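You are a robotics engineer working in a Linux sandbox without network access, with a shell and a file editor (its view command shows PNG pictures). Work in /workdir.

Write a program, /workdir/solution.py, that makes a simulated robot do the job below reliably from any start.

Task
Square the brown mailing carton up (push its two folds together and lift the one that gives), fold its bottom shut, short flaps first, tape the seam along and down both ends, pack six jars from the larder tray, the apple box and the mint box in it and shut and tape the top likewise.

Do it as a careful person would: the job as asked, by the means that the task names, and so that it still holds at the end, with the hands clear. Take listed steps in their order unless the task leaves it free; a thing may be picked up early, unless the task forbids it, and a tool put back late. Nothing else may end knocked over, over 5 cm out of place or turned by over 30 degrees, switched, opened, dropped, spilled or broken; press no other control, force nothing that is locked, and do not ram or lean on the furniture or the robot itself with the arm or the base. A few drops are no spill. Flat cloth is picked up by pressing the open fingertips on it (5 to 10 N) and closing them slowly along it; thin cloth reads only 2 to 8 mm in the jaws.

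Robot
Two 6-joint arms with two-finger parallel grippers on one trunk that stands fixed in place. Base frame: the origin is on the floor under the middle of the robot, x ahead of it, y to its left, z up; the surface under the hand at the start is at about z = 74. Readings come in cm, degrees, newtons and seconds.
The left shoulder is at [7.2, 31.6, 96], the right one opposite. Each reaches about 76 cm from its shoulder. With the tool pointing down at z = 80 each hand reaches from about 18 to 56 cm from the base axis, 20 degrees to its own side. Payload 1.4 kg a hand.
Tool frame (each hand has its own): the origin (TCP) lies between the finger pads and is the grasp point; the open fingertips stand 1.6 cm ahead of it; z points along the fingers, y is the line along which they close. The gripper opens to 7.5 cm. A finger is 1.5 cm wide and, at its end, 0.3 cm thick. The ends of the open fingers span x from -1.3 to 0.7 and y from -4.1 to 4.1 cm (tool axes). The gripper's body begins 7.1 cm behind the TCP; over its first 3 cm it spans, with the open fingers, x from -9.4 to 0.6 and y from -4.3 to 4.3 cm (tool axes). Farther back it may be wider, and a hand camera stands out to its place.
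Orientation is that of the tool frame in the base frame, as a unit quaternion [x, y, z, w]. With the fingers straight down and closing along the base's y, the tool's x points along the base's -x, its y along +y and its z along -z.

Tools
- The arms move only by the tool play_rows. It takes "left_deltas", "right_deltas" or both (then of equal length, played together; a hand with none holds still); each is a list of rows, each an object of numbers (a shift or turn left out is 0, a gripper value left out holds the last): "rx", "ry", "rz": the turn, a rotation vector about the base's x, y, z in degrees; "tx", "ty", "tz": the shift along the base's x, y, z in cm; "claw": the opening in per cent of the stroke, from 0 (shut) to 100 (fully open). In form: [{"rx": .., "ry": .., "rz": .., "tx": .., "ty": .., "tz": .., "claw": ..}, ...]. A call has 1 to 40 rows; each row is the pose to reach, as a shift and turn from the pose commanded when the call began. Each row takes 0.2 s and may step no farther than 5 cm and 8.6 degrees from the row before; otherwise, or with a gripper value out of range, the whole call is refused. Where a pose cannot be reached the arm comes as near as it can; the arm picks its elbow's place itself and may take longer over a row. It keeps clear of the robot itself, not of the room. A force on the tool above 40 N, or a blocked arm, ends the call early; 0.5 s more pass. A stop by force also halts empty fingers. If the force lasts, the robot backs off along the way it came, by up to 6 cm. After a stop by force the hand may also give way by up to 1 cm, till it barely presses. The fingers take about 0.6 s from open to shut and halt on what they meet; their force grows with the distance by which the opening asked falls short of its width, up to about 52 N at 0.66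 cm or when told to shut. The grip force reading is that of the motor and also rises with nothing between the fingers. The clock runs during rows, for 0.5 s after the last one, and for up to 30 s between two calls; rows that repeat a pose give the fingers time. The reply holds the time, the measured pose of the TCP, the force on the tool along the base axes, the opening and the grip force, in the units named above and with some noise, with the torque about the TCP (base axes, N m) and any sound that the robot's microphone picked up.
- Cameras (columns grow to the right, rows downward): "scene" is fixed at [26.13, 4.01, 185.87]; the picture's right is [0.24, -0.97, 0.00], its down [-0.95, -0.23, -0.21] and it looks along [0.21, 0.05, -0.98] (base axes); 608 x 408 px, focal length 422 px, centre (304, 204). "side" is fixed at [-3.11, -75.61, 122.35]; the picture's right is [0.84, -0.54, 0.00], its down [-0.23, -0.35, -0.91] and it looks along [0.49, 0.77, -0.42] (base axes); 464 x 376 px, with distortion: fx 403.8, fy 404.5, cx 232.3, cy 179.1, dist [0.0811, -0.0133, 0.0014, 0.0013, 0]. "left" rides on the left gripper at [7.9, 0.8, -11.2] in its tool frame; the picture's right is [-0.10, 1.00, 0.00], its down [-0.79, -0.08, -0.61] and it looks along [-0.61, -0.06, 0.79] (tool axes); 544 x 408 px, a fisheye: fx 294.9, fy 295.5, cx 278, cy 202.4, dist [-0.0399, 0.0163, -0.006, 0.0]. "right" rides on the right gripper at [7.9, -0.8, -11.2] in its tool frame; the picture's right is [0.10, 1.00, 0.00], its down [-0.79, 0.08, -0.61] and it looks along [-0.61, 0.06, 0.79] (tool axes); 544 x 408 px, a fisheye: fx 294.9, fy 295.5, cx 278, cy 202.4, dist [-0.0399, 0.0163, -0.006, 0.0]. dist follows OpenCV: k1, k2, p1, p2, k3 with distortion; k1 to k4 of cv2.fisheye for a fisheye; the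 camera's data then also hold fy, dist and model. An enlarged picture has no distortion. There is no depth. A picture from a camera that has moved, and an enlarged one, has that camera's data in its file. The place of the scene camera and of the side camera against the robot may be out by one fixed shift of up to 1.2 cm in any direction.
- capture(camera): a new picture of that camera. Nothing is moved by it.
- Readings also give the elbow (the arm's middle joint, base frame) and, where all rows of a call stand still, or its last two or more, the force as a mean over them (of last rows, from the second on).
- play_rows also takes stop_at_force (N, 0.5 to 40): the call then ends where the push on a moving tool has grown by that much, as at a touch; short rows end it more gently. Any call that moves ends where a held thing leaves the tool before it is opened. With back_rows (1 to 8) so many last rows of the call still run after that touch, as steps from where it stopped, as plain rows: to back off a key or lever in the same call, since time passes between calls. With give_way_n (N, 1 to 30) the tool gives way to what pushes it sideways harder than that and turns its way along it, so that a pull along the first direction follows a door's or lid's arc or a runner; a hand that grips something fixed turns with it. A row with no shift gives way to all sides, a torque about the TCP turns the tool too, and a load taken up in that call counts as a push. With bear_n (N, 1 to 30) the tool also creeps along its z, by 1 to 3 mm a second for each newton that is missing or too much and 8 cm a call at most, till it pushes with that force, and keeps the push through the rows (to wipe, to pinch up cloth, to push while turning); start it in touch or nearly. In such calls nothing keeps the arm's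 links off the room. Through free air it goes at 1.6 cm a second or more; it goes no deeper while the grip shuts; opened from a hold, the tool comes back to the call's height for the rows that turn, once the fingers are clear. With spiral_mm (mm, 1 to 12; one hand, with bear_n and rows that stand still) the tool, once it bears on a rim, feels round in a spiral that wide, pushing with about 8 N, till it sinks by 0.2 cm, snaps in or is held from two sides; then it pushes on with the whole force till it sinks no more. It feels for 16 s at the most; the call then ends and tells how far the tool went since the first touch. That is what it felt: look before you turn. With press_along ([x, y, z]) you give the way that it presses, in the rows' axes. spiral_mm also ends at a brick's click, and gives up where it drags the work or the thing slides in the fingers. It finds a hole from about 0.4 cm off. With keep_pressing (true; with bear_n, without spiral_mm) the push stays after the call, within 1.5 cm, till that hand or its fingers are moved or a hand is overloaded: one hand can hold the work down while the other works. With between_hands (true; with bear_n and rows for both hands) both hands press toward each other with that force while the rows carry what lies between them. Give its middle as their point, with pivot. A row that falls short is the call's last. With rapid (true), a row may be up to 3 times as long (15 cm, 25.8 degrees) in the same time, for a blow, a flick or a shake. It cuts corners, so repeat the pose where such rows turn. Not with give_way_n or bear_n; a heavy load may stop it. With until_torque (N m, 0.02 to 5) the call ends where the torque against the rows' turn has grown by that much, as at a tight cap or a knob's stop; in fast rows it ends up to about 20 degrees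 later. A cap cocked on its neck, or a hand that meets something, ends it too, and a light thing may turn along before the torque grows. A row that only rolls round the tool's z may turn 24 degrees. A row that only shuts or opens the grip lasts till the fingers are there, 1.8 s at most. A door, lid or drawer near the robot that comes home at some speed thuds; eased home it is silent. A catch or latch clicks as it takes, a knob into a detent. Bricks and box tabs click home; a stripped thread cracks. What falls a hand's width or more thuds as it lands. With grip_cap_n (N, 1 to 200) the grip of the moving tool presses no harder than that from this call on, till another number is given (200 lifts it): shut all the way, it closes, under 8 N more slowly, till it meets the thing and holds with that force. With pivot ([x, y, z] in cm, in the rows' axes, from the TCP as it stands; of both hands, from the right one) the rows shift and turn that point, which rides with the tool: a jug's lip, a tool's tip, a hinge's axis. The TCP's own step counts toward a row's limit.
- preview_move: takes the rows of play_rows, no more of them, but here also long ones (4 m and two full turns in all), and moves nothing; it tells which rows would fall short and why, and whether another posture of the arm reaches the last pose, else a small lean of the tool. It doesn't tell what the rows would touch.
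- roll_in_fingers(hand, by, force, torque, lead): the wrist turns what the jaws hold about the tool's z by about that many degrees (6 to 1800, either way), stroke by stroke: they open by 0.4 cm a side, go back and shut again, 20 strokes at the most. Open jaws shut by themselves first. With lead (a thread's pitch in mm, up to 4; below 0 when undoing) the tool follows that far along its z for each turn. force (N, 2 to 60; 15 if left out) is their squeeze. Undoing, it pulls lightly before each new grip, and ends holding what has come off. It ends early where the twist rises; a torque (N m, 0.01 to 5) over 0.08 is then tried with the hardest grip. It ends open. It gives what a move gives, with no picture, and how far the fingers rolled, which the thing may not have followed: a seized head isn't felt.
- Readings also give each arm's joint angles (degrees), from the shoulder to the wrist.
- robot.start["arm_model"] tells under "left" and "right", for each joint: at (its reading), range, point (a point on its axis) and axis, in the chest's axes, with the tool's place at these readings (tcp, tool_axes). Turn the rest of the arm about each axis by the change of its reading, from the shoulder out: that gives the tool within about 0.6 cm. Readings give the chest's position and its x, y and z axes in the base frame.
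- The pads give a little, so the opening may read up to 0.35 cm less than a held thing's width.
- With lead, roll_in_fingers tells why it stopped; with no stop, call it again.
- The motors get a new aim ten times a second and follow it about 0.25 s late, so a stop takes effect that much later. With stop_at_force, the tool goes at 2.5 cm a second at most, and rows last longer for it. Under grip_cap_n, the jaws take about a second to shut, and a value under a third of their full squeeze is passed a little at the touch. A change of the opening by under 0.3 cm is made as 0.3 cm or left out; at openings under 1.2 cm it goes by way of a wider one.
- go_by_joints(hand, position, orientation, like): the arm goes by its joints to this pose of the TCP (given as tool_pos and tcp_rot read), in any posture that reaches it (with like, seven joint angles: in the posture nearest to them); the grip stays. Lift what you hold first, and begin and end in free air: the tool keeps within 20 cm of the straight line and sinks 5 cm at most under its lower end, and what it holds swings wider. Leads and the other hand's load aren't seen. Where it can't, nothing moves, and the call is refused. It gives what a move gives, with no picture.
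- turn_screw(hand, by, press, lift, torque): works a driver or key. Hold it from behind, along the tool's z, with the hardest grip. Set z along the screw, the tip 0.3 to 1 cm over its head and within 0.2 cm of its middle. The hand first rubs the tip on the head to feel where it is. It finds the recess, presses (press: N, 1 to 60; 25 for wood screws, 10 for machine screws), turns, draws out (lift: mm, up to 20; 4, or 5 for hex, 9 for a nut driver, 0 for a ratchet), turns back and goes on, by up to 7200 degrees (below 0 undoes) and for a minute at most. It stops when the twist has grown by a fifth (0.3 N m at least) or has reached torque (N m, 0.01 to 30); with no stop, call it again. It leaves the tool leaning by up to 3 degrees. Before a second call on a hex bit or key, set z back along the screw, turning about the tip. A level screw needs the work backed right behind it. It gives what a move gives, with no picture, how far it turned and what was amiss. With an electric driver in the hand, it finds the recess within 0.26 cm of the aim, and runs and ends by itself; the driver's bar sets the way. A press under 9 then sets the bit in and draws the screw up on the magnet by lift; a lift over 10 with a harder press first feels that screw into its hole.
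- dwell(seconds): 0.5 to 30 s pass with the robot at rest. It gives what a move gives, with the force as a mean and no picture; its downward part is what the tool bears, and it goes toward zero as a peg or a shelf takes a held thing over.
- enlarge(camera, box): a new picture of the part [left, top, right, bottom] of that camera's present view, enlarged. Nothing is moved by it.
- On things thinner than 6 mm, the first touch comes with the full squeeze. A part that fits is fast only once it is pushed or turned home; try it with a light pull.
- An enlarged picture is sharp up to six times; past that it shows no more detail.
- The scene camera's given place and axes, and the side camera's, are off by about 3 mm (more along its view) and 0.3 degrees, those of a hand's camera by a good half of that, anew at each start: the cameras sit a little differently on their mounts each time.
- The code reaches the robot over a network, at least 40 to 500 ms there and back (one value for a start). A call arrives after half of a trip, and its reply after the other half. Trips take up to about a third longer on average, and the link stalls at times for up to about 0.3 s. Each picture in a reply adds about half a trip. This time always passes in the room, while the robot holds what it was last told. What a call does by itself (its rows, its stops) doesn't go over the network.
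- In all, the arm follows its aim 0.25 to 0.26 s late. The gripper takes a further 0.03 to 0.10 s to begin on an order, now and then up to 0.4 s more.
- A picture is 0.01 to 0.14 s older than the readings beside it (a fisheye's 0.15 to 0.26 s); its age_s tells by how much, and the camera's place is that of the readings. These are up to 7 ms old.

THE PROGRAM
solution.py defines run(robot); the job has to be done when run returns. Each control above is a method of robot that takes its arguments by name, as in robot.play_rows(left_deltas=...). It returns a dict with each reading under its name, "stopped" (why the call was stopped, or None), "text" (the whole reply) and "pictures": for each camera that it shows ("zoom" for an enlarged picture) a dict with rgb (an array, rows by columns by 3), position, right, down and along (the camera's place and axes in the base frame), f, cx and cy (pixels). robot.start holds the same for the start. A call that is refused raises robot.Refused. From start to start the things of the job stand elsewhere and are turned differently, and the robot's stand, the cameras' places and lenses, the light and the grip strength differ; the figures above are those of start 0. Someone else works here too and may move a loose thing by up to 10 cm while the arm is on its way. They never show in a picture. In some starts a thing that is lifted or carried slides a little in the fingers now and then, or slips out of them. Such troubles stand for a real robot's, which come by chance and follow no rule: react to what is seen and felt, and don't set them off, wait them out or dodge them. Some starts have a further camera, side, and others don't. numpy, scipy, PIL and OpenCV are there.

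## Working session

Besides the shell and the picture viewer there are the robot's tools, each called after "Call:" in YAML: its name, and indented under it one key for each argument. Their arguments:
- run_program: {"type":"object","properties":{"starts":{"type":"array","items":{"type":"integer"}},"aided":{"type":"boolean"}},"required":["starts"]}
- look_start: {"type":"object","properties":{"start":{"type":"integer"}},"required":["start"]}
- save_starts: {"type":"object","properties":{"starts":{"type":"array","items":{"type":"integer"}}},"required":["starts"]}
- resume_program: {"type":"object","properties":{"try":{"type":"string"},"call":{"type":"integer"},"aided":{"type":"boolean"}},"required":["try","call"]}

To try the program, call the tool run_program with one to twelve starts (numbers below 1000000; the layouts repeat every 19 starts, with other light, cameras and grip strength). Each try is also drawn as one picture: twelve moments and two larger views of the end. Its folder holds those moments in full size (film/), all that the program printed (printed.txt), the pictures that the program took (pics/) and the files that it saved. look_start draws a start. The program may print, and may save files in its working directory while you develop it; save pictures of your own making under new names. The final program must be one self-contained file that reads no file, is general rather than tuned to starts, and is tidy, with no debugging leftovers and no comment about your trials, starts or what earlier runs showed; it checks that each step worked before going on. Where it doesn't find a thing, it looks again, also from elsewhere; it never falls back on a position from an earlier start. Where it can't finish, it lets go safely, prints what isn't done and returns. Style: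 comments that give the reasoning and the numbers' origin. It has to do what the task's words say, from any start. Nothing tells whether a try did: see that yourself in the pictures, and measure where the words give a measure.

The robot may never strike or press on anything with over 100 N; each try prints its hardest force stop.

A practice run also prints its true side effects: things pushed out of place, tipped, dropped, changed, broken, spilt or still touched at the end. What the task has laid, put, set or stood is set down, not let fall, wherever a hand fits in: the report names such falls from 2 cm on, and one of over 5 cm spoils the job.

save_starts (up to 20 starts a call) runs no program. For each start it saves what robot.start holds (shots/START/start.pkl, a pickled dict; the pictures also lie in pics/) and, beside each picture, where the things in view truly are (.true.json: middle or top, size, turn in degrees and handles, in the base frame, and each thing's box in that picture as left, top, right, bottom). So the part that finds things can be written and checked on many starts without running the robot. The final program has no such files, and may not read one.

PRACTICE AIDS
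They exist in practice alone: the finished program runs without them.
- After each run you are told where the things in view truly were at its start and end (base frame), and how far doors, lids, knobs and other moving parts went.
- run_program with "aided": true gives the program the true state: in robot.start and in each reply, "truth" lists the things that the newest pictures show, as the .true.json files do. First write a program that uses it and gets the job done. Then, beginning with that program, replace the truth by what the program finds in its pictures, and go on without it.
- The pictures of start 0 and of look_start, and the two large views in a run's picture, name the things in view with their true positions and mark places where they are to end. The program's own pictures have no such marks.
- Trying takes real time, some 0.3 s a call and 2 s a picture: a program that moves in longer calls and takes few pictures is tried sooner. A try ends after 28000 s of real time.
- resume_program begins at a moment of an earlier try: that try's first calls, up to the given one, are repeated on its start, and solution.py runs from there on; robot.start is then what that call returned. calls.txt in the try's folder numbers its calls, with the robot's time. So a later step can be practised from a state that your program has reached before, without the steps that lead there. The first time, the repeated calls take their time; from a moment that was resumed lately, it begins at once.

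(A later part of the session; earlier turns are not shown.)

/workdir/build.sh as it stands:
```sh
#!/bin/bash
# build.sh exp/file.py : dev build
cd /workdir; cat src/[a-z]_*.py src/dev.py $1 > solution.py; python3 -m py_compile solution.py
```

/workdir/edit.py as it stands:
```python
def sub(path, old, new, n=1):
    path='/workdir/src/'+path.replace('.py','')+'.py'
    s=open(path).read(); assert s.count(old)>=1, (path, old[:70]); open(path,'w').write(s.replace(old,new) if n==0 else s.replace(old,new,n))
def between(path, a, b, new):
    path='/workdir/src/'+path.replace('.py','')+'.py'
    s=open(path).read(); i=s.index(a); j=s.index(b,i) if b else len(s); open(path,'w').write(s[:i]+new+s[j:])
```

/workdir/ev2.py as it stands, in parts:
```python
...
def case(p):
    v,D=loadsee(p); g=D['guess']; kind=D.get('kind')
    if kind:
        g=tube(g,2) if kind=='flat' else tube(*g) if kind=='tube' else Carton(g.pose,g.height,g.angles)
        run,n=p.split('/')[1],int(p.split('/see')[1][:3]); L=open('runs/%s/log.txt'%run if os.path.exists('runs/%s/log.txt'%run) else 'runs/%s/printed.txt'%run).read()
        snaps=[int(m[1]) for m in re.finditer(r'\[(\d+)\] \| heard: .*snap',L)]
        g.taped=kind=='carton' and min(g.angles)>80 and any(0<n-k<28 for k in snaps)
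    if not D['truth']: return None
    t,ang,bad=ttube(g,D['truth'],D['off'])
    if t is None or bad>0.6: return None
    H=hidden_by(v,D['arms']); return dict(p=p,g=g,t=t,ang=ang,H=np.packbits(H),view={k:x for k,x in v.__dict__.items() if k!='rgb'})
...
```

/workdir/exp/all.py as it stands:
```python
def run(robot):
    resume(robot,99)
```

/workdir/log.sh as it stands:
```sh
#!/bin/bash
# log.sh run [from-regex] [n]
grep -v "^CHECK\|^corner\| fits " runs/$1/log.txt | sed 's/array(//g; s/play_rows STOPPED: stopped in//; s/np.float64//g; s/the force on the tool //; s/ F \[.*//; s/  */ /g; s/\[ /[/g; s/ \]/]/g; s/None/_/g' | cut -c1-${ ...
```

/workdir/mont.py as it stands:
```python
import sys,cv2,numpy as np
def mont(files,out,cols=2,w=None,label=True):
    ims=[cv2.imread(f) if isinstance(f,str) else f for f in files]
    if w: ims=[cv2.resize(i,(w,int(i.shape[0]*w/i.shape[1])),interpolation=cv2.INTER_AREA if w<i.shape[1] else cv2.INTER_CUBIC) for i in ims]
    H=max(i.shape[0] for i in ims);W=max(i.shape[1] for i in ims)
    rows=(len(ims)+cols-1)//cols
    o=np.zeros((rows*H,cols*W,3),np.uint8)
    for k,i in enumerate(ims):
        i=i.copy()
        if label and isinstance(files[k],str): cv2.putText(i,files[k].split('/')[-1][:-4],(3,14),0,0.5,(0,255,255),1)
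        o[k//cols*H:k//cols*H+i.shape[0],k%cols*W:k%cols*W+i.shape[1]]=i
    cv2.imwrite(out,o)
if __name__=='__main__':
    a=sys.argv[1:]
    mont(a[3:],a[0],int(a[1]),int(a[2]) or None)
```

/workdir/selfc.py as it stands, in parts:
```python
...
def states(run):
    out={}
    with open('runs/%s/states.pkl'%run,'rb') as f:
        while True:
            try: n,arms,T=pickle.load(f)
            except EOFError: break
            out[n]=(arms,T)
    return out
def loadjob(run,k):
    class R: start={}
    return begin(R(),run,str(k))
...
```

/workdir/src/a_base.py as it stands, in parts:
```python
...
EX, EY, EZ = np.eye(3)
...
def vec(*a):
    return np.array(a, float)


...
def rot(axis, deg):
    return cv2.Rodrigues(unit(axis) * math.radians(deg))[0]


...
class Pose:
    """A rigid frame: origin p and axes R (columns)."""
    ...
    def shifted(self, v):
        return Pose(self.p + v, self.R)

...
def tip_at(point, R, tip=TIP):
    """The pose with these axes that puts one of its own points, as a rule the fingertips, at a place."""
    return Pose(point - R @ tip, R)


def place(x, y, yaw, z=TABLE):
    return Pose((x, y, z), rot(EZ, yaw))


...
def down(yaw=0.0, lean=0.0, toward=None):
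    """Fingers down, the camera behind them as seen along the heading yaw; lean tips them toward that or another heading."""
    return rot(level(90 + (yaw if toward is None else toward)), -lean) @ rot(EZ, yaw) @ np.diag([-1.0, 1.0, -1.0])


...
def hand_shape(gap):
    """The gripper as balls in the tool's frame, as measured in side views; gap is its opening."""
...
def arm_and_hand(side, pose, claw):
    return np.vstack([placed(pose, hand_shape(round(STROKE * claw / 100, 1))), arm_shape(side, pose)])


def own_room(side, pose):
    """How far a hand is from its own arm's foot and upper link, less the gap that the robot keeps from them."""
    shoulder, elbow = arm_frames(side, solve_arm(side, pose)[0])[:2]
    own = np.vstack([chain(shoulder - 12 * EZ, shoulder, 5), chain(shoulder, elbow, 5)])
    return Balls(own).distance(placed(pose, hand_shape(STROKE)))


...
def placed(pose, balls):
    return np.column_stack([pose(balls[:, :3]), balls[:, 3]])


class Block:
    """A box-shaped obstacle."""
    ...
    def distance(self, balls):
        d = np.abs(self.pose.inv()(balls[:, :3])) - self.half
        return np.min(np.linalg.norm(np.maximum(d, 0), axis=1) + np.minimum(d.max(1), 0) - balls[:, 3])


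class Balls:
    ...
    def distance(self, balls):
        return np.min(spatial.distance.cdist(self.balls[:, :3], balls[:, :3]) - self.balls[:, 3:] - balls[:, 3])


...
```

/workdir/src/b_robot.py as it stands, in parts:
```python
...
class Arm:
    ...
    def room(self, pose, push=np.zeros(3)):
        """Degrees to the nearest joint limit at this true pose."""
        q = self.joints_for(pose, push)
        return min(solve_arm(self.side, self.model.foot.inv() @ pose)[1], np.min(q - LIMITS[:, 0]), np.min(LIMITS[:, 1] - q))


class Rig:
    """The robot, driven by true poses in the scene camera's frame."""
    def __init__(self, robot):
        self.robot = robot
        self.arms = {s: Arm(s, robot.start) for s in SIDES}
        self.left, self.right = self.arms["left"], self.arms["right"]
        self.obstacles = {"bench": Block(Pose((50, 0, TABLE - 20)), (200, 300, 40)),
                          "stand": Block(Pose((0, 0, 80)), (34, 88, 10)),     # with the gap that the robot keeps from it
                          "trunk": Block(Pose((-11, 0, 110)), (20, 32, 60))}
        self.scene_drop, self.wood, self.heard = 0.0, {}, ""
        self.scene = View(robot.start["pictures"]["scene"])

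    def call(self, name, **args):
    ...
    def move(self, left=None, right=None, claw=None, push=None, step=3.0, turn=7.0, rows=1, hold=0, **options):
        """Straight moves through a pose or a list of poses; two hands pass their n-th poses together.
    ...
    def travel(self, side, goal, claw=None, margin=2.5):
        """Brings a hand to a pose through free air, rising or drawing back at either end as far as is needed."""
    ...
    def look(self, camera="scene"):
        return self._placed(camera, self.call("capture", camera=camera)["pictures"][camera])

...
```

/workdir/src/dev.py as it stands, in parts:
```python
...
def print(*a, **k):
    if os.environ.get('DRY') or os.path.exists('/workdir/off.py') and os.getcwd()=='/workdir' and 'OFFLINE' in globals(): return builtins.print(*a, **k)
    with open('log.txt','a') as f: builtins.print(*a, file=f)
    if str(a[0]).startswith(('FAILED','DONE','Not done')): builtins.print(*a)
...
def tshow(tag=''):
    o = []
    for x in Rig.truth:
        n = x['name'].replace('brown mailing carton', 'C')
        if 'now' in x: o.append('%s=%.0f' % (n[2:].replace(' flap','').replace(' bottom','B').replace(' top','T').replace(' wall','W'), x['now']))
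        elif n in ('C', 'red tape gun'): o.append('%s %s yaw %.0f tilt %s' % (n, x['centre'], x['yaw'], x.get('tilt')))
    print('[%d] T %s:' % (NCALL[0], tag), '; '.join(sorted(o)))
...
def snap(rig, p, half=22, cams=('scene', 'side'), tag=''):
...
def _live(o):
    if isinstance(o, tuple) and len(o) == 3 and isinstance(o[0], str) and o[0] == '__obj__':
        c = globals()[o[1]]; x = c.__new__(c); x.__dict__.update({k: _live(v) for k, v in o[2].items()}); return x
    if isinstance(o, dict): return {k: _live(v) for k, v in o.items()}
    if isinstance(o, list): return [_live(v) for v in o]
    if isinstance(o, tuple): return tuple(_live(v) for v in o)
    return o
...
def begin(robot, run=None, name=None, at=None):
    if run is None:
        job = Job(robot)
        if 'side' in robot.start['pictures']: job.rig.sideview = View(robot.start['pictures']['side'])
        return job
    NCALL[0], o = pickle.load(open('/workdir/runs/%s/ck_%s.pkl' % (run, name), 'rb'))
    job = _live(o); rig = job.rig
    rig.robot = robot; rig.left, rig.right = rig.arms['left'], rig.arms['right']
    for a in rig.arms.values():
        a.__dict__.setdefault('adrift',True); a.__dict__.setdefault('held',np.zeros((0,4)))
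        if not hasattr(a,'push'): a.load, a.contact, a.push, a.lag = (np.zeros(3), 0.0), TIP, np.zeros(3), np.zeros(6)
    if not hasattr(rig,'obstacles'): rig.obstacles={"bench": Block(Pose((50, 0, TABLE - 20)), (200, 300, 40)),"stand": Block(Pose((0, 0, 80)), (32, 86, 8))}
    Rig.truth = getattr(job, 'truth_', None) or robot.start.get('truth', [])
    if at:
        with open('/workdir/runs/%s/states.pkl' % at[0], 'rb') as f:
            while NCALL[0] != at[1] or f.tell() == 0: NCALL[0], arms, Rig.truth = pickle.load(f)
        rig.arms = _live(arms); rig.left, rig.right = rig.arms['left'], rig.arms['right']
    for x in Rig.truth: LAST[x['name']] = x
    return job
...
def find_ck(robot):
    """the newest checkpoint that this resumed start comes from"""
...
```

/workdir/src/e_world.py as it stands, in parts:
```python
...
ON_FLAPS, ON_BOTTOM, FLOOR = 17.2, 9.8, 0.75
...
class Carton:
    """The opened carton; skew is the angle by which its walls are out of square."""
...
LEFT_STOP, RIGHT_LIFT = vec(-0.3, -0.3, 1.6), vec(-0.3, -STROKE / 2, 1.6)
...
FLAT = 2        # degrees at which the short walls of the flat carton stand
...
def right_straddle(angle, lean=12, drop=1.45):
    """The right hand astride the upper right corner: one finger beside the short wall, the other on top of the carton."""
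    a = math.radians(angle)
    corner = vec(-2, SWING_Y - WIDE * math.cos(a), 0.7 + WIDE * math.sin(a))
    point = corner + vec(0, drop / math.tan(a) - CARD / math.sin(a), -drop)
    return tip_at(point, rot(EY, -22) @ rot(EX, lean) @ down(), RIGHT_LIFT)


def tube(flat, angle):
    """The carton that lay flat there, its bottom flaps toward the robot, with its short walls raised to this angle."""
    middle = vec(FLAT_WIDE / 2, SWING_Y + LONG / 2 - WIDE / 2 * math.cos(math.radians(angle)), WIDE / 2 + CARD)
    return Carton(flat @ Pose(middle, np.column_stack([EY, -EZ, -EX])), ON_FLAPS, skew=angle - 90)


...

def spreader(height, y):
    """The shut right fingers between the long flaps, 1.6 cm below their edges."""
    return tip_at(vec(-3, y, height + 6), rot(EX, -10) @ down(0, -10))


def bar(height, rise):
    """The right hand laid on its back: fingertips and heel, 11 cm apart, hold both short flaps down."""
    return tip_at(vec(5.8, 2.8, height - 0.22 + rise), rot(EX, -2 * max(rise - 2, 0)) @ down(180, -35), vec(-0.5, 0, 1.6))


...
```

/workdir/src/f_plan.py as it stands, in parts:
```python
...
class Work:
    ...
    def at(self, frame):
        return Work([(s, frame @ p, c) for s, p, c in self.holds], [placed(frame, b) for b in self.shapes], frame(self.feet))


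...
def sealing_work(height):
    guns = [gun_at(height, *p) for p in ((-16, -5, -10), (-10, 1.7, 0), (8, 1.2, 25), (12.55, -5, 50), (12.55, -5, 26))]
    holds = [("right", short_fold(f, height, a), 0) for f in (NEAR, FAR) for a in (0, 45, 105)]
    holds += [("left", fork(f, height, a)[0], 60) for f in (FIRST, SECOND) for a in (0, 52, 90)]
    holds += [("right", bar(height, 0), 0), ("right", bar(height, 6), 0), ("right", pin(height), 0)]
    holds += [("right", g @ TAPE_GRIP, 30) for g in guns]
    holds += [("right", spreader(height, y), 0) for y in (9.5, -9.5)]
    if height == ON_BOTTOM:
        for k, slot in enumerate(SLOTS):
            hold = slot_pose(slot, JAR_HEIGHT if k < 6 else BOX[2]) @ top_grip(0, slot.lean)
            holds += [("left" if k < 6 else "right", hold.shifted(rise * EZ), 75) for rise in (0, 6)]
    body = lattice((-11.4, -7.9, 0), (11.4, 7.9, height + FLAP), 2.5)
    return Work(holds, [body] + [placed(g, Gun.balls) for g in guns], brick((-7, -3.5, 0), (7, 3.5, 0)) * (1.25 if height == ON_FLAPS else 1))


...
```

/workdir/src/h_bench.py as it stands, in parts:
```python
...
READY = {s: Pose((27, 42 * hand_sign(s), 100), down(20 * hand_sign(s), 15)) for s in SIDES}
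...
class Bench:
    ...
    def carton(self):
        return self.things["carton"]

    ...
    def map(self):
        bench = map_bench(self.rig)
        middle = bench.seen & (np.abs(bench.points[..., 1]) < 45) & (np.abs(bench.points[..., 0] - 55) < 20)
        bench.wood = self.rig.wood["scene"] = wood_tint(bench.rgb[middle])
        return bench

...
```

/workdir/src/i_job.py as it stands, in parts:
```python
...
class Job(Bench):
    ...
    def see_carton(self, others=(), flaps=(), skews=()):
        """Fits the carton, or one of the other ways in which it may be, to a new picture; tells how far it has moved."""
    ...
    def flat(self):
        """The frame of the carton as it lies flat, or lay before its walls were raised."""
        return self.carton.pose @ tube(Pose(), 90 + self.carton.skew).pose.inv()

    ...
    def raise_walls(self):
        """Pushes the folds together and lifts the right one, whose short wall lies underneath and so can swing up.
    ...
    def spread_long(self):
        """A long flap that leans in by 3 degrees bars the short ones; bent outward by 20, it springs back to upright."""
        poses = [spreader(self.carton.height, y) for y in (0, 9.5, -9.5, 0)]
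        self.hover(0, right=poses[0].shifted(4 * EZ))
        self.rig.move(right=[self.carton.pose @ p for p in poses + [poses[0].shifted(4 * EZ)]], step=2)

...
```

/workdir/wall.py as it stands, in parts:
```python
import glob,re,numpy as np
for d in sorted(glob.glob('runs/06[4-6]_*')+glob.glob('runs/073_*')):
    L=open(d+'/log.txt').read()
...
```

```bash
cd /workdir && python3 - <<'E'
exec(open('/workdir/edit.py').read())
sub('dev',"""    Rig.truth = getattr(job, 'truth_', None)""","""    rig.obstacles.update(stand=Block(Pose((0, 0, 80)), (34, 88, 10)),trunk=Block(Pose((-11, 0, 110)), (20, 32, 60)))
    Rig.truth = getattr(job, 'truth_', None)""")
E
./build.sh exp/all.py; OMP_NUM_THREADS=1 python3 selfc.py | head -32 | cut -c1-100 | awk '/slant/ || NR%2==0'; sed -n 60,100p dryall.py | cut -c1-250; (export OMP_NUM_THREADS=1; for n in 8 18; do python3 dryall.py $n > /tmp/d$n.txt 2>&1 & done; wait; cut -c1-170 /tmp/d8.txt /tmp/d18.txt)
```

```text
077_start208 slant 42 6.59180446291773
1 [ 28.9  41.2 100. ] [-24. -13. 110.  64.  92. -10.] upper 9.1 foot 13.5 fore 8.2 stand 7.4 other 4
3 [ 32.7  38.6 100.5] [-11. -13. 111.  57.  98. -15.] upper 10.8 foot 14.4 fore 8.5 stand 7.4 other 
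5 [ 36.2  34.7 101.5] [  1. -13. 112.  51. 104. -20.] upper 12.6 foot 15.8 fore 8.4 stand 7.4 other 
7 [ 38.8  29.6 102.9] [ 14. -14. 112.  45. 110. -25.] upper 14.4 foot 17.4 fore 8.3 stand 7.4 other 
9 [ 40.1  23.6 104.7] [ 27. -14. 113.  38. 116. -30.] upper 16.0 foot 19.0 fore 8.0 stand 7.4 other 
11 [ 39.8  17.2 106.7] [ 40. -14. 113.  32. 123. -36.] upper 17.3 foot 20.5 fore 7.7 stand 7.4 other
13 [ 37.8  10.8 109. ] [ 52. -13. 113.  26. 129. -41.] upper 18.3 foot 21.7 fore 7.2 stand 7.4 other
15 [ 34.2   4.9 111.2] [ 65. -13. 114.  20. 135. -46.] upper 18.8 foot 22.7 fore 6.6 stand 7.4 other
17 [ 29.2   0.1 113.4] [ 77. -13. 114.  14. 141. -51.] upper 18.9 foot 23.4 fore 6.0 stand 7.4 other
19 [ 26.4  -3.1 111.5] [ 84. -10. 118.   3. 144. -54.] upper 18.9 foot 22.8 fore 5.6 stand 7.4 other
21 [ 26.6  -4.5 105.5] [ 84.  -4. 127. -11. 145. -54.] upper 18.5 foot 21.2 fore 5.7 stand 7.4 other
23 [26.6 -4.4 99.8] [ 84.   3. 135. -26. 145. -54.] upper 17.7 foot 19.6 fore 5.6 stand 7.4 other 18
25 [26.4 -2.9 94.7] [ 84.   9. 143. -40. 145. -54.] upper 16.5 foot 17.9 fore 5.6 stand 5.9 other 19
27 [26.2 -1.8 92.5] [ 84.  12. 148. -48. 145. -53.] upper 15.7 foot 16.8 fore 5.6 stand 3.8 other 21
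077_start214 slant 30 2.2493841636169236
1 [ 28.1  40.8 101.3] [-28. -12. 107.  69.  86. -17.] upper 8.8 foot 14.3 fore 7.8 stand 7.4 other 4
3 [ 30.  38. 104.] [-21. -13. 101.  73.  83. -22.] upper 9.8 foot 16.1 fore 7.8 stand 7.4 other 47.5
    n=len(next(iter(tracks.values()))); worst={}
    for k in range(n):
        B={s:a.shape(*tracks[s][k][:2]) if s in tracks else a.shape() for s,a in self.arms.items()}
        for s in tracks:
            c={name:t.distance(B[s]) for name,t in self.obstacles.items()}; c['arm']=Balls(B['left']).distance(B['right']); c['room']=self.arms[s].room(tracks[s][k][0],tracks[s][k][2])/2
            for name,v in c.items(): worst[s[0],name]=min(worst.get((s[0],name),99),v)
    free=fr[-1].name in ('travel','pack') or 'pack' in where and fr[-1].name=='let_go'
    bad={k:round(float(v),1) for k,v in worst.items() if v<(0.0 if free or k[1] not in ('carton','bench') else -2.5) and not (fr[-1].name in ('take','let_go') and k[1]==CUR[0])}
    if fr[-1].name in ('take','lower','let_go') and CUR[0]=='tape gun': bad.pop(('r','bench'),0)
    if bad: print('  LIMIT [%d]'%G['NCALL'][0],where,bad)
    return _p(self,tracks,**o)
Rig.play=play; Rig.call=lambda self,name,**a:(G['NCALL'].__setitem__(0,G['NCALL'][0]+1),G['_call'](self,name,**a))[1]
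os.chdir('/tmp/dry'); buf = io.StringIO()
try:
    with contextlib.redirect_stdout(buf): G['run'](m)
finally:
    L = [l for l in buf.getvalue().split('\n') if l and (V or any(w in l for w in ('LIMIT','FAILED','margins','shift','MISHAP')))]
    print('LAYOUT',N,LAY[N],'time %.0f calls %d'%(m.t,G['NCALL'][0])); print('\n'.join(L[:200 if V else 30]))
LAYOUT 8 (14, 26.5) time 726 calls 331
[1] 0s margins 2.28 1.32 2.51 4.35 2.08
[1] 0s shift tape gun 16 True 2.65 ('right', array([ 29.4, -44. ,  76.9]), array([0., 0., 1.]))
[319] 0s shift tape gun 15 True 2.65 ('right', array([ 44.5, -32.5,  76.9]), array([0., 0., 1.]))
LAYOUT 18 (19, 31.5) time 728 calls 331
[1] 0s margins 2.28 1.32 2.38 4.35 2.59
[1] 0s shift tape gun 17 True 2.59 ('right', array([ 28.7, -39.8,  76.9]), array([0., 0., 1.]))
[319] 0s shift tape gun 12 True 2.59 ('right', array([ 48.1, -26.9,  76.9]), array([0., 0., 1.]))
```

```bash
cd /workdir && cat > /tmp/t.py <<'E'
exec(open('/workdir/selfc.py').read().split("if __name__")[0])
job=loadjob('077_start217',7)
for fr in (place(40,-2,134),place(40,-2,122),place(43,-6,126),place(40,-8,126)):
  for h in (ON_BOTTOM,ON_FLAPS):
    W=sealing_work(h).at(fr)
    r=[(round(job.rig.arms[s].room(p)/4,1),round(own_room(s,p),1),round(min(job.things[n].distance(arm_and_hand(s,p,c)) for n in ('stand','trunk')),1)) for s,p,c in W.holds]
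    print(fr.p[:2],h,[(i,*map(float,x)) for i,x in enumerate(r) if min(x)<2.5])
    C=Carton(fr,h,(0,0,-20,-20))
    for name,R in (('a',rot(EX,-10)@down(0,-10)),('b',down(0,-10)),('c',rot(EX,-14)@down(0,-20)),('d',down(-90,18)),('e',down(180,15)),('f',down(180,0)),('g',rot(EX,-14)@down(0,-15))):
        P=[fr@tip_at(vec(-3,y,h+6+dz),R) for y,dz in ((0,4),(9.5,0),(-9.5,0))]
        print('   ',name,[round(job.rig.right.room(p)) for p in P],[round(C.distance(placed(p,hand_shape(0.0)[hand_shape(0.0)[:,2]<-1])),1) for p in P])
E
OMP_NUM_THREADS=1 python3 /tmp/t.py | sed 's/np.float64//g' | head -40
```

```text
Traceback (most recent call last):
  File "/tmp/t.py", line 6, in <module>
    r=[(round(job.rig.arms[s].room(p)/4,1),round(own_room(s,p),1),round(min(job.things[n].distance(arm_and_hand(s,p,c)) for n in ('stand','trunk')),1)) for s,p,c in W.holds]
                                                                        ~~~^^^^^^^^^^^^^^^^^^^^^^^^^^^^^^^^^^^^^^^^^^^^^^^^^^^^^^^^^^^^^^^^^^^^^^^^
  File "/tmp/t.py", line 6, in <genexpr>
    r=[(round(job.rig.arms[s].room(p)/4,1),round(own_room(s,p),1),round(min(job.things[n].distance(arm_and_hand(s,p,c)) for n in ('stand','trunk')),1)) for s,p,c in W.holds]
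                                                                            ~~~~~~~~~~^^^
KeyError: 'trunk'
```

```bash
cd /workdir && grep -n "obstacles" src/dev.py | cut -c1-200; python3 - <<'E'
exec(open('/workdir/edit.py').read())
sub('dev',"""    rig.obstacles.update(stand=""","""    rig.obstacles=job.things
    rig.obstacles.update(stand=""")
E
OMP_NUM_THREADS=1 python3 /tmp/t.py | sed 's/np.float64//g' | head -40
```

```text
97:    if not hasattr(rig,'obstacles'): rig.obstacles={"bench": Block(Pose((50, 0, TABLE - 20)), (200, 300, 40)),"stand": Block(Pose((0, 0, 80)), (32, 86, 8))}
98:    rig.obstacles.update(stand=Block(Pose((0, 0, 80)), (34, 88, 10)),trunk=Block(Pose((-11, 0, 110)), (20, 32, 60)))
[40. -2.] 9.8 [(18, 3.4, 19.5, 1.1), (29, 2.3, 9.0, 7.4)]
    a [22, 26, 10] [(8.5), (0.9), (1.2)]
    b [5, 25, -37] [(8.8), (1.0), (1.0)]
    c [30, 32, 22] [(6.5), (0.3), (0.7)]
    d [25, 42, -9] [(9.0), (1.4), (1.8)]
    e [3, 25, -44] [(8.6), (1.3), (1.3)]
    f [-2, 21, -53] [(7.5), (1.5), (1.5)]
    g [29, 29, 22] [(7.4), (0.6), (1.0)]
[40. -2.] 17.2 [(12, 1.9, 17.1, 7.4), (13, 1.6, 16.9, 7.4), (21, -6.5, 17.2, 7.4)]
    a [4, 22, -26] [(8.5), (0.9), (1.2)]
    b [-22, 9, -66] [(8.8), (1.0), (1.0)]
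    c [13, 28, -8] [(6.5), (0.3), (0.7)]
    d [5, 25, -41] [(9.0), (1.4), (1.8)]
    e [-21, 8, -74] [(8.6), (1.3), (1.3)]
    f [-23, 4, -82] [(7.5), (1.5), (1.5)]
    g [13, 28, -8] [(7.4), (0.6), (1.0)]
[40. -2.] 9.8 [(18, 5.9, 21.1, 2.2), (21, -1.3, 16.1, 7.4), (29, 2.3, 9.0, 7.4)]
    a [18, 34, -5] [(8.5), (0.9), (1.2)]
    b [0, 21, -46] [(8.8), (1.0), (1.0)]
    c [22, 37, 9] [(6.5), (0.3), (0.7)]
    d [27, 43, -3] [(9.0), (1.4), (1.8)]
    e [0, 20, -44] [(8.6), (1.3), (1.3)]
    f [2, 22, -42] [(7.5), (1.5), (1.5)]
    g [24, 38, 13] [(7.4), (0.6), (1.0)]
[40. -2.] 17.2 [(21, -8.8, 17.8, 7.4)]
    a [-1, 18, -35] [(8.5), (0.9), (1.2)]
    b [-23, 5, -74] [(8.8), (1.0), (1.0)]
    c [4, 20, -24] [(6.5), (0.3), (0.7)]
    d [7, 26, -36] [(9.0), (1.4), (1.8)]
    e [-24, 4, -74] [(8.6), (1.3), (1.3)]
    f [-23, 6, -71] [(7.5), (1.5), (1.5)]
    g [6, 22, -22] [(7.4), (0.6), (1.0)]
[43. -6.] 9.8 [(21, 1.5, 17.0, 7.4), (26, 1.3, 14.1, 7.4), (27, -3.2, 13.5, 7.4), (28, -5.3, 10.0, 7.4), (29, -8.8, 9.4, 7.4), (30, -2.0, 17.1, 7.4), (31, -5.5, 17.6, 7.4), (32, 0.7, 16.4, 7.4), (33, -3.7, 16.9, 7.4)]
    a [21, 28, 6] [(8.5), (0.9), (1.2)]
    b [3, 24, -40] [(8.8), (1.0), (1.0)]
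    c [29, 34, 20] [(6.5), (0.3), (0.7)]
    d [25, 42, -10] [(9.0), (1.4), (1.8)]
    e [2, 24, -46] [(8.6), (1.3), (1.3)]
    f [-2, 21, -54] [(7.5), (1.5), (1.5)]
    g [29, 31, 20] [(7.4), (0.6), (1.0)]
```

```bash
cd /workdir && cat > /tmp/t.py <<'E'
exec(open('/workdir/selfc.py').read().split("if __name__")[0])
job=loadjob('077_start217',7)
F=[(place(40,-2,134),ON_BOTTOM),(place(40,-2,122),ON_BOTTOM),(place(42,-2,122),ON_BOTTOM),(place(42,-7,126),ON_FLAPS),(place(40,-8,126),ON_FLAPS),(place(44,-7,118),ON_FLAPS)]
H=hand_shape(0.0); H=H[H[:,2]<-1]
for y,dz in ((0,4),(0,0),(9.5,0),(-9.5,0)):
  out=[]
  for x in (-3,0):
    for roll in (0,-10,-20,-30,-40,-50):
      for lean in (0,-10,-20):
        R=rot(EX,roll)@down(0,lean)
        r=[round(job.rig.right.room(fr@tip_at(vec(x,y,h+6+dz),R))) for fr,h in F]
        c=min(Carton(Pose(),10,a).distance(placed(tip_at(vec(x,y,16+dz),R),H)) for a in ((0,0,-20,-20),(60,60,-20,-20)))
        out.append((min(r),x,roll,lean,r,round(float(c),1)))
  print(y,dz); [print('  ',o) for o in sorted([o for o in out if o[-1]>0.6],reverse=True)[:6]]
E
OMP_NUM_THREADS=1 python3 /tmp/t.py
```

```text
0 4
   (35, 0, -40, -20, [35, 49, 46, 37, 38, 44], 4.2)
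   (34, 0, -50, -20, [34, 47, 45, 36, 37, 42], 3.3)
   (31, 0, -30, -10, [31, 44, 42, 32, 33, 34], 6.4)
   (31, 0, -30, -20, [35, 44, 45, 37, 37, 31], 4.8)
   (31, 0, -40, -10, [31, 44, 41, 32, 33, 39], 5.7)
   (31, 0, -50, -10, [31, 42, 40, 32, 33, 38], 4.7)
0 0
   (35, 0, -30, -20, [35, 49, 47, 37, 38, 40], 0.9)
   (31, 0, -30, -10, [31, 44, 42, 32, 33, 39], 2.6)
   (31, 0, -40, -10, [31, 44, 41, 32, 33, 39], 1.9)
   (31, 0, -50, -10, [31, 42, 40, 32, 33, 38], 1.2)
   (31, -3, -30, -20, [31, 45, 43, 32, 33, 40], 3.0)
   (31, -3, -40, -20, [31, 44, 42, 32, 33, 39], 2.4)
9.5 0
   (32, 0, -30, -10, [32, 47, 47, 34, 36, 43], 0.8)
   (31, 0, -20, -10, [32, 46, 46, 33, 32, 31], 0.8)
   (30, 0, -40, -10, [30, 37, 39, 34, 36, 43], 0.8)
   (26, 0, -20, 0, [26, 43, 41, 28, 29, 32], 1.4)
   (26, 0, -30, 0, [26, 43, 41, 28, 29, 37], 1.3)
   (26, 0, -40, 0, [26, 33, 35, 28, 29, 37], 1.3)
-9.5 0
   (30, 0, -30, -10, [30, 41, 39, 31, 32, 34], 1.6)
   (30, 0, -30, -20, [34, 43, 39, 35, 36, 30], 0.9)
   (30, 0, -40, -10, [30, 40, 39, 31, 32, 36], 1.8)
   (30, 0, -50, -10, [30, 39, 37, 31, 32, 36], 1.0)
   (30, -3, -30, -20, [30, 41, 40, 31, 32, 33], 1.1)
   (30, -3, -40, -20, [30, 41, 39, 31, 32, 37], 1.3)
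```

```bash
cd /workdir && python3 - <<'E'
exec(open('/workdir/edit.py').read())
between('e_world','def spreader(','def bar(','''def spreading(height):
    """The shut right fingers between the long flaps, 1.6 cm below their edges: in the middle, and against either one."""
    return [tip_at(vec(0, y, height + 6), rot(EX, -30) @ down(0, -10)) for y in (0, 8.8, -9.5, 0)]


''')
sub('f_plan','''    holds += [("right", spreader(height, y), 0) for y in (9.5, -9.5)]''','''    holds += [("right", pose, 0) for pose in spreading(height)]''')
sub('i_job','''[spreader(self.carton.height, y) for y in (0, 9.5, -9.5, 0)]''','''spreading(self.carton.height)''')
E
./build.sh exp/all.py; (export OMP_NUM_THREADS=1; for n in 8 18; do python3 dryall.py $n v > /tmp/d$n.txt 2>&1 & done; wait; grep -h "LAYOUT\|margins\|LIMIT\|FAILED\|MISHAP\|^flat" /tmp/d8.txt /tmp/d18.txt | cut -c1-170)
```

```text
LAYOUT 8 (14, 26.5) time 683 calls 310
[1] 0s margins 2.36 1.81 2.01 4.35 2.15
flat (34.8 -4.4 -3) lane (41.5 -10.5 -5) standing (42.0 -7.0 130) spot (42.0 -6.0 115) upright (41.0 -1.0 130) parking (28.0 -48.0 50) cpu 47
[285] 0s MISHAP the second long flap does not shut
[292] 0s MISHAP the second long flap does not shut
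[298] 0s MISHAP the second long flap does not shut
[304] 0s MISHAP the second long flap does not shut
[310] 0s MISHAP the second long flap does not shut
FAILED 16 fold the top shut the second long flap does not shut
LAYOUT 18 (19, 31.5) time 724 calls 331
[1] 0s margins 2.36 1.99 2.38 4.35 2.59
flat (41.6 -0.7 18) lane (41.5 -6.0 15) standing (42.0 -7.0 130) spot (42.0 -6.0 115) upright (42.0 1.0 138) parking (28.0 -44.0 60) cpu 38
```

```bash
cd /workdir && python3 - <<'E'
exec(open('/workdir/edit.py').read())
sub('b_robot','''"stand": Block(Pose((0, 0, 80)), (34, 88, 10)),     # with the gap that the robot keeps from it
                          "trunk": Block(Pose((-11, 0, 110)), (20, 32, 60))}''','''"stand": Block(Pose((0, 0, 80)), (32, 86, 8)),
                          "trunk": Block(Pose((-11, 0, 110)), (20, 32, 60))}    # as far as preview_move tells''')
sub('dev','(34, 88, 10)','(32, 86, 8)')
E
grep -h " level second" runs/077_*/log.txt runs/076*/log.txt | awk '{printf "%s/%s  ", $5,$6}'; echo; ./build.sh exp/all.py; (export OMP_NUM_THREADS=1; for n in 8 18; do python3 dryall.py $n v > /tmp/d$n.txt 2>&1 & done; wait; grep -h "LAYOUT\|margins\|LIMIT\|FAILED\|MISHAP\|^flat" /tmp/d8.txt /tmp/d18.txt | cut -c1-170); for s in 208 214; do ./log.sh 077_start$s "===== 1 " 24 150; done
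```

```text
-0.77/-0.07  -0.67/0.04  -1.03/0.14  -0.86/0.32  -0.81/-0.18  -0.64/-0.17  -0.49/-0.18  -0.42/-0.36  -0.85/0.0  -0.73/0.01  -0.69/-0.07  -0.52/0.22  -0.92/0.01  -0.79/0.24  -0.78/0.51  -0.33/0.45  
LAYOUT 8 (14, 26.5) time 726 calls 331
[1] 0s margins 2.36 2.15 2.01 4.35 2.15
flat (34.8 -4.4 -3) lane (41.5 -10.5 -5) standing (42.0 -7.0 130) spot (42.0 -6.0 115) upright (40.0 -1.0 134) parking (28.0 -48.0 50) cpu 8
LAYOUT 18 (19, 31.5) time 726 calls 331
[1] 0s margins 2.36 2.28 2.38 4.35 2.59
flat (41.6 -0.7 18) lane (41.5 -6.0 15) standing (42.0 -7.0 130) spot (42.0 -6.0 115) upright (40.0 -1.0 138) parking (28.0 -44.0 60) cpu 12
===== 1 find room to work in call 37 t 47
[37] 47s margins 2.15 2.05 2.12 6.68 2.21
flat (42.1 -0.5 18) lane (41.5 -6.0 15) standing (41.0 -6.0 130) spot (42.0 -6.0 115) upright (40.0 -3.0 130) parking (30.0 -42.0 50) cpu 4
===== 2 move the tape gun aside call 38 t 52
[38] 52s shift tape gun 16 True 2.65 ('right', [31.4, -38. , 76.9]), [0., 0., 1.]))
[41] 57s search tape gun fisheye moved [0.1 0.] up [0. 0. 1.] 
===== 3 square the carton up call 52 t 76
[55] 83s C L at (42.0 -0.5 108) moved [-0. 0. 0.1] 0 s 23/0.19 A [0, 0, 0, 0] sk -88 
[62] 92s C L at (41.8 -6.2 104) moved [-0.3 0. -0.2] -1 s 25/0.21 A [0, 0, 0, 0] sk -88 
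[65] 98s C L at (41.8 -6.2 104) moved [-0. 0. 0.] 0 s 36/0.22 A [0, 0, 0, 0] sk -88 
[75] 112s shrunk {'left': (-0.26490984592334144), 'right': (0.17539705177267706)} 36.75 0.96
[80] 119s C L at (40.1 0.9 104) moved [-0.2 0. -0.] -0 s 27/0.28 A [0, 0, 0, 0] sk 0 
[90] 147s C L at (40.7 -1.7 106) moved [-2.7 0. 0.] 2 s 31/0.26 A [0, 0, 0, 0] sk -2 
===== 4 stand it bottom up call 91 t 153
 [92] | left hand out of reach, approached as far as the arm can: row 22 (row 22: the arm would meet the robot's body; short by 2.1 cm and 4.0 degrees
[93] 159s C L at (40.7 -1.7 106) moved [0. 0. -0.] -0 s 32/0.27 A [0, 0, 0, 0] sk -2 
[95] 168s MISHAP cannot get hold of the carton's flap
[97] 173s C L at (40.7 -1.7 106) moved [0. 0. 0.] 0 s 30/0.25 A [0, 0, 0, 0] sk -2 
[97] 173s right gun [31.88 -35.87 76.9] [0. 0. 1.] True
 [98] | left hand out of reach, approached as far as the arm can: row 3 (row 3: joint 4 at its end (1 is at the shoulder); short by 2.6 cm and 3.0 deg
[99] 182s C L at (40.7 -1.7 106) moved [-0. 0. -0.] -0 s 31/0.26 A [0, 0, 0, 0] sk -2 
[101] 190s MISHAP cannot get hold of the carton's flap
 [102] | left hand out of reach, approached as far as the arm can: row 2 (row 2: joint 4 at its end (1 is at the shoulder); short by 1.7 cm and 0.0 de
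[103] 191s C L at (40.7 -1.7 106) moved [-0. 0. -0.] -0 s 31/0.26 A [0, 0, 0, 0] sk -2 
===== 1 find room to work in call 37 t 54
[37] 54s margins 2.38 2.09 2.19 5.59 2.29
flat (50.6 11.4 0) lane (44.5 4.5 15) standing (42.0 -7.0 130) spot (42.0 -6.0 115) upright (40.0 -2.0 130) parking (34.0 -44.0 70) cpu 4
===== 2 move the tape gun aside call 38 t 59
[38] 59s shift tape gun 16 True 2.29 ('right', [34. , -39.7, 76.9]), [0., 0., 1.]))
[41] 66s search tape gun fisheye moved [0.5 -0.2] up [0. 0. 1.] 
===== 3 square the carton up call 52 t 90
[55] 99s C L at (50.6 11.5 90) moved [0. 0. -0.] 0 s 19/0.15 A [0, 0, 0, 0] sk -88 
[62] 109s C L at (44.6 4.4 107) moved [-0.1 0. -0.1] 2 s 19/0.16 A [0, 0, 0, 0] sk -88 
[65] 116s C L at (44.4 5.0 107) moved [0.6 0. 0.] 0 s 24/0.15 A [0, 0, 0, 0] sk -88 
[75] 133s shrunk {'left': (-0.19166448009701753), 'right': (0.3452807584008184)} 36.64 0.84
[80] 140s C L at (42.4 12.2 107) moved [0. 0. -0.2] -1 s 18/0.22 A [0, 0, 0, 0] sk 0 
[90] 170s C L at (42.8 10.7 108) moved [-1.5 0. 0.] 1 s 22/0.20 A [0, 0, 0, 0] sk -8 
 [92] LIMIT right room -12.7 at row 11/13 [43.89 -0.11 95.74] [30. 62. 21. 92. 65. 13.]
[93] 181s C L at (42.8 10.7 108) moved [-0. 0. -0.] -0 s 21/0.22 A [0, 0, 0, 0] sk -8 
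 [94] LIMIT right room -6.8 at row 0/2 [43.89 -0.12 94.29] [30. 63. 21. 91. 65. 13.]
 [98] LIMIT right room -0.7 at row 2/3 [42.91 2.94 92.45] [33. 64. 25. 84. 62. 17.]
[99] 189s C L at (42.4 12.5 108) moved [0.7 0. -0.1] 0 s 20/0.24 A [0, 0, 0, 0] sk 0 
[109] 219s C L at (42.7 12.3 106) moved [-0.3 0. -0.3] -2 s 24/0.22 A [0, 0, 0, 0] sk -4 
===== 4 stand it bottom up call 110 t 226
 [111] | left hand out of reach, approached as far as the arm can: row 15 (row 15: the arm would meet the robot's body; short by 1.3 cm and 5.0 degree
[112] 230s C L at (42.7 12.3 106) moved [-0. 0. 0.] -0 s 25/0.23 A [0, 0, 0, 0] sk -4 
[114] 240s MISHAP cannot get hold of the carton's flap
 [115] | left hand out of reach, approached as far as the arm can: row 22 (row 22: joint 4 at its end (1 is at the shoulder); short by 1.3 cm and 5.0 
```

```bash
cd /workdir && cat > /tmp/t.py <<'E'
exec(open('/workdir/selfc.py').read().split("if __name__")[0])
import re
for run in sorted(glob.glob('runs/077_*')+glob.glob('runs/073_*')):
    run=run[5:]; L=open('runs/%s/log.txt'%run).read(); seg=L[L.index('===== 3'):L.index('===== 4')]
    m=[x for x in re.findall(r'\[(\d+)\] \d+s C L at (\(.*?\)) moved (\[.*?\]) +(-?\d+) .* sk (-?\d+)',seg)]
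    i=[k for k,x in enumerate(m) if x[4]=='0'][0]; n0=int(m[i][0]); n1=int(m[i+1][0])
    S=states(run); job=loadjob(run,2); 
    calls=open('runs/%s/calls.txt'%run).read().split('\n'); n=[int(c.split()[0]) for c in calls if 'dwell' in c and n0<int(c.split()[0])<n1][0]
    a=_live(S[n][0])['right']; ax=job.lane.R
    print(run[-3:],m[i][1],m[i+1][2],'sk',m[i+1][4],'err',(ax.T@(a.at(RIGHT_LIFT)-a.aim(RIGHT_LIFT))).round(1),'F',(ax.T@a.force).round(0),'room %.0f'%a.room(a.aim))
E
OMP_NUM_THREADS=1 python3 /tmp/t.py
```

```text
200 (40.4 1.6 88) [-3.1  0.  -0. ] sk 0 err [-0.   0.4  1. ] F [-4. -2. 24.] room 57
201 (40.0 -4.2 94) [-2.8  0.  -0.1] sk 0 err [0.6 1.  1.1] F [-3. -2. 23.] room 62
202 (40.7 3.4 90) [-3.   0.   0.1] sk 2 err [0.2 0.3 1. ] F [-2. -2. 22.] room 54
203 (44.2 5.5 104) [-3.1  0.  -0. ] sk 2 err [ 0.1 -0.1  1. ] F [-3. -3. 21.] room 51
204 (42.9 9.7 100) [-1.6  0.   0.1] sk -10 err [0.1 0.7 1. ] F [-3. -2. 18.] room 43
205 (48.8 11.2 75) [-2.7  0.   0.1] sk 0 err [-0.   0.9  1. ] F [-1. -2. 15.] room -9
206 (40.9 5.6 95) [-3.1  0.   0.1] sk 0 err [0.2 0.5 1.1] F [-3. -4. 24.] room 56
207 (43.3 1.4 103) [-3.3  0.   0. ] sk 0 err [-0.2 -0.1  1. ] F [-4. -3. 23.] room 57
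208 (40.1 0.9 104) [-2.7  0.   0. ] sk -2 err [ 0.1 -0.   1. ] F [-4. -3. 26.] room 56
209 (41.2 5.8 95) [-2.8  0.   0.1] sk 0 err [0.1 0.6 1. ] F [-3. -3. 20.] room 51
210 (46.3 -10.5 77) [-3.1  0.   0.2] sk 2 err [0.  0.2 1. ] F [-3. -3. 25.] room 60
211 (41.3 -4.2 82) [-2.9  0.   0.1] sk 0 err [0.1 0.4 0.9] F [-3. -4. 21.] room 60
212 (43.1 -2.4 100) [ 0.6  0.  -0.1] sk 0 err [-0.6  0.7 -0.4] F [-1.  0.  2.] room 57
213 (46.0 -6.4 77) [-2.9  0.  -0. ] sk 0 err [0.2 1.2 1.1] F [-3. -2. 21.] room 56
214 (42.4 12.2 107) [-1.5  0.   0. ] sk -8 err [0.1 0.3 1.2] F [-3. -2. 19.] room 36
215 (42.1 -9.9 84) [-2.7  0.  -0.1] sk 2 err [0.8 1.1 1.1] F [-3. -2. 23.] room 59
216 (41.6 -2.5 81) [-3.1  0.  -0.1] sk 2 err [0.4 1.3 1.2] F [-3. -3. 24.] room 59
217 (40.6 -3.3 83) [-2.8  0.  -0.1] sk 0 err [0.4 0.3 1. ] F [-2. -4. 23.] room 58
```

```bash
cd /workdir && cat > exp/x.py <<'E'
def run(robot):
    run_,k=find_ck(robot); job=begin(robot,run_,str(k)); rig=job.rig; self=job
    self.maybe = [tube(self.lane, angle) for angle in (FLAT, 45, 90)]
    rise = self.raise_walls()
    def astride(angle, **how):
        return self.flat @ right_straddle(angle, **how).shifted(rise * EZ)
    axes = self.flat.R
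    def st(tag,pic=False):
        a=rig.right; print(tag,'err',(axes.T@(a.at(RIGHT_LIFT)-a.aim(RIGHT_LIFT))).round(1),'F',(axes.T@a.force).round(0))
        if pic: snap(rig,self.carton.middle,half=20,tag=tag)
        else: rig.look('scene'); tshow(tag)
    rig.move(right=[astride(90, lean=29, drop=1.0), astride(92)], step=0.8, turn=4)
    rig.move(right=astride(92), push=axes @ vec(0, 2, -7), rows=3); st('92')
    rig.move(left=rig.left.aim.shifted(axes @ vec(0, 3, 3)), push=0)
    rig.travel("left", READY["left"]); st('92b',1)
    for lo,hi in ((96,109),(112,121),(124,133)):
        rig.move(right=[astride(a) for a in np.arange(lo, hi, 4)], push=axes @ vec(0, 1, -6), step=1); st(str(hi),hi>130)
    rig.call("dwell", seconds=8); st('dwell')
    rig.move(right=[astride(115)], push=0, step=0.8); st('115')
    for a in (100,85): rig.move(right=astride(a).shifted(axes @ vec(0, -1, 1)), push=0, step=0.8); st(str(a),a==85)
    rig.move(right=rig.right.aim.shifted(axes @ vec(-3, -4, 4))); st('off')
    rig.travel("right", READY["right"])
    self.see_carton(self.maybe[:2], skews=range(-60, 31, 2))
E
./build.sh exp/x.py
```

```text
(no output)
```

Call:
resume_program:
  try: "077_start214"
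  call: 52
  aided: true

```text
start 214: the program ran to its end; ended at 181 s after 55 calls; force stops 0; side effects: none; picture: runs/080_start214/film.png
truly, at the start (base frame, cm): jar middle [62.4, 45.7, 77.7], turned -90.0 degrees; brown mailing carton inside top [45.4, 19.0, 81.8], turned -90.0 degrees; jar middle [54.5, 45.7, 77.7], turned -81.0 degrees; jar middle [46.6, 45.7, 77.7], turned -99.0 degrees; jar middle [54.5, 37.3, 77.7], turned -99.0 degrees; jar middle [46.6, 37.3, 77.7], turned -90.0 degrees; jar middle [62.4, 37.3, 77.7], turned -81.0 degrees; apple box middle [47.6, -33.5, 77.6], turned -109.0 degrees; mint box middle [61.1, -35.3, 77.6], turned -93.0 degrees; brown mailing carton back bottom flap middle [40.9, 4.0, 75.1], turned to 0.0 degrees (shut 90.0, open 0.0); brown mailing carton left bottom flap middle [41.4, 22.5, 74.8], turned to 0.0 degrees (shut 90.0, open 0.0); brown mailing carton right bottom flap middle [41.3, 0.5, 74.4], turned to -0.0 degrees (shut 90.0, open 0.0); brown mailing carton front bottom flap middle [41.0, 19.0, 74.2], turned to 0.0 degrees (shut 90.0, open 0.0); brown mailing carton left wall middle [49.6, 22.5, 74.8], turned to 2.0 degrees (shut 90.0, open 0.0); larder tray middle [54.5, 41.5, 74.7], turned -90.0 degrees; brown mailing carton right wall middle [49.6, 0.5, 74.4], turned to 2.0 degrees (shut 90.0, open 0.0)
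truly, at the end (base frame, cm): brown mailing carton middle [42.2, 9.8, 74.2], turned -72.0 degrees; jar middle [62.4, 45.7, 77.7], turned -90.0 degrees; brown mailing carton inside top [38.2, 8.4, 81.8], turned -72.0 degrees; jar middle [54.5, 45.7, 77.7], turned -81.0 degrees; jar middle [46.6, 45.7, 77.7], turned -99.0 degrees; jar middle [54.5, 37.3, 77.7], turned -99.0 degrees; jar middle [46.6, 37.3, 77.7], turned -90.0 degrees; jar middle [62.4, 37.3, 77.7], turned -81.0 degrees; apple box middle [47.6, -33.5, 77.6], turned -109.0 degrees; mint box middle [61.1, -35.3, 77.6], turned -93.0 degrees; red tape gun middle [32.2, -41.4, 76.9], turned 70.0 degrees; brown mailing carton left bottom flap middle [30.8, 18.1, 81.9], turned to 0.0 degrees (shut 90.0, open 0.0); brown mailing carton left wall middle [38.6, 20.7, 81.9], turned to 92.6 degrees (shut 90.0, open 0.0); brown mailing carton left top flap middle [46.5, 23.2, 81.9], turned to 1.2 degrees (shut 90.0, open 0.0); brown mailing carton back bottom flap middle [33.8, 7.7, 89.5], turned to 0.0 degrees (shut 90.0, open 0.0); brown mailing carton back wall middle [42.0, 10.4, 89.5], turned to 87.4 degrees (shut 90.0, open 0.0)
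truly, parts that move: brown mailing carton back bottom flap turns from 90 (shut) to 0 (open) degrees: 0 at the start, 0 to 0 on the way, 0 at the end; brown mailing carton left bottom flap turns from 90 (shut) to 0 (open) degrees: 0 at the start, 0 to 0 on the way, 0 at the end; brown mailing carton right bottom flap turns from 90 (shut) to 0 (open) degrees: -0 at the start, -0 to -0 on the way, -0 at the end; brown mailing carton front bottom flap turns from 90 (shut) to 0 (open) degrees: 0 at the start, 0 to 0.1 on the way, 0.1 at the end; brown mailing carton left wall turns from 90 (shut) to 0 (open) degrees: 2 at the start, 2 to 135 on the way, 92.6 at the end; brown mailing carton right wall turns from 90 (shut) to 0 (open) degrees: 2 at the start, 2 to 135 on the way, 92.6 at the end; brown mailing carton left top flap turns from 90 (shut) to 0 (open) degrees: 0 at the start, 0 to 2.1 on the way, 1.2 at the end; brown mailing carton front top flap turns from 90 (shut) to 0 (open) degrees: 0 at the start, 0 to 0 on the way, 0 at the end
```

```bash
cd /workdir && cat runs/080_start214/log.txt | cut -c1-190 | sed 's/backB=.*leftW/leftW/; s/leftB.*leftW/leftW/' ; python3 mont.py /tmp/m.png 3 460 runs/080_start214/s0*_scene.png runs/080_start214/s0*_side.png
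```

```text
RESUME (np.float64(0.06), -77, '077_start214', 2)
[55] 99s C L at (50.6 11.5 90) moved [0. 0. 0.] 0 s 18/0.15 A [0, 0, 0, 0] sk -88 | err [ 1. -0.] 0 A [0, 0, 0, 0] sk -88 bad 0.1
[62] 110s C L at (44.6 5.0 107) moved [ 0.4  0.  -0.2] 2 s 20/0.16 A [0, 0, 0, 0] sk -88 | err [ 0.9 -0.1] 0 A [0, 0, 0, 0] sk -88 bad 0.1
[65] 118s C L at (44.5 5.1 107) moved [0.1 0.  0. ] 0 s 25/0.15 A [0, 0, 0, 0] sk -88 | err [ 0.9 -0.1] 0 A [0, 0, 0, None] sk -88 bad 0.1
[75] 134s shrunk {'left': np.float64(-0.19203219995443988), 'right': np.float64(0.34814451206982255)} 36.74 0.91
  [79] LIMIT right room -1.2 at row 6/7 [42.65  3.41 92.8 ] [34. 64. 24. 84. 63. 19.]
[80] 142s C L at (42.1 12.9 107) moved [0.7 0.  0. ] 0 s 18/0.21 A [0, 0, 0, 0] sk 0 | err [0.8 0.2] -0 A [0, 0, 0, None] sk 1 bad 0.3
92 err [1.8 0.8 1.4] F [-1. -3. 18.]
[83] T 92: leftW=97; rightW=97
92b err [1.7 2.  1.3] F [ 1.  1. 14.]
[87] T 92b: C [41.4, 12.4, 74.2] yaw -73 tilt 0; backB=0; backT=0; backW=78; rightB=-0; rightT=-0; rightW=102
109 err [0.8 2.1 0.7] F [-0.  3.  9.]
[89] T 109: C [41.4, 12.4, 74.2] yaw -73 tilt 0; backB=0; backT=0; backW=62; rightB=-0; rightT=-0; rightW=118
121 err [-0.5  1.  -0.4] F [-3. -1.  2.]
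[91] T 121: C [42.0, 10.4, 74.2] yaw -72 tilt 0; backB=0; backT=0; backW=46; frontB=0; rightB=-0; rightW=134
133 err [-0.1 -0.4  1.1] F [-4. -4. 20.]
[94] T 133: C [42.0, 10.4, 74.2] yaw -72 tilt 0; backB=0; backT=0; backW=45; frontB=0; rightB=-0; rightW=135
dwell err [-0.1 -0.4  1.1] F [-3. -3. 22.]
[96] T dwell: C [42.0, 10.4, 74.2] yaw -72 tilt 0; backB=0; backT=0; backW=45; frontB=0; rightB=-0; rightW=135
115 err [0.2 0.3 0. ] F [-1. -1. -0.]
[98] T 115: C [42.2, 9.8, 74.2] yaw -72 tilt 0; backB=0; backT=0; backW=52; frontB=0; rightB=-0; rightW=128
100 err [ 0.1  0.3 -0. ] F [3. 2. 1.]
[100] T 100: C [42.2, 9.8, 74.2] yaw -72 tilt 0; backB=0; backT=0; backW=71; rightB=-0; rightT=-0; rightW=109
85 err [0.2 0.5 0.5] F [1. 1. 6.]
[103] T 85: C [42.2, 9.8, 74.2] yaw -72 tilt 0; backB=0; backT=0; backW=83; rightB=-0; rightT=-0; rightW=97
off err [-0.   0.  -0.1] F [ 0. -0. -1.]
[105] T off: C [42.2, 9.8, 74.2] yaw -72 tilt 0; backB=0; backT=0; backW=87; rightB=-0; rightT=-0; rightW=93
[107] 180s C L at (42.8 10.8 108) moved [-2.2  0.  -0. ] 0 s 24/0.22 A [0, 0, 0, 0] sk -4 | err [0.7 0.7] -0 A [0, None, 0, None] sk 2 bad 0.1
```

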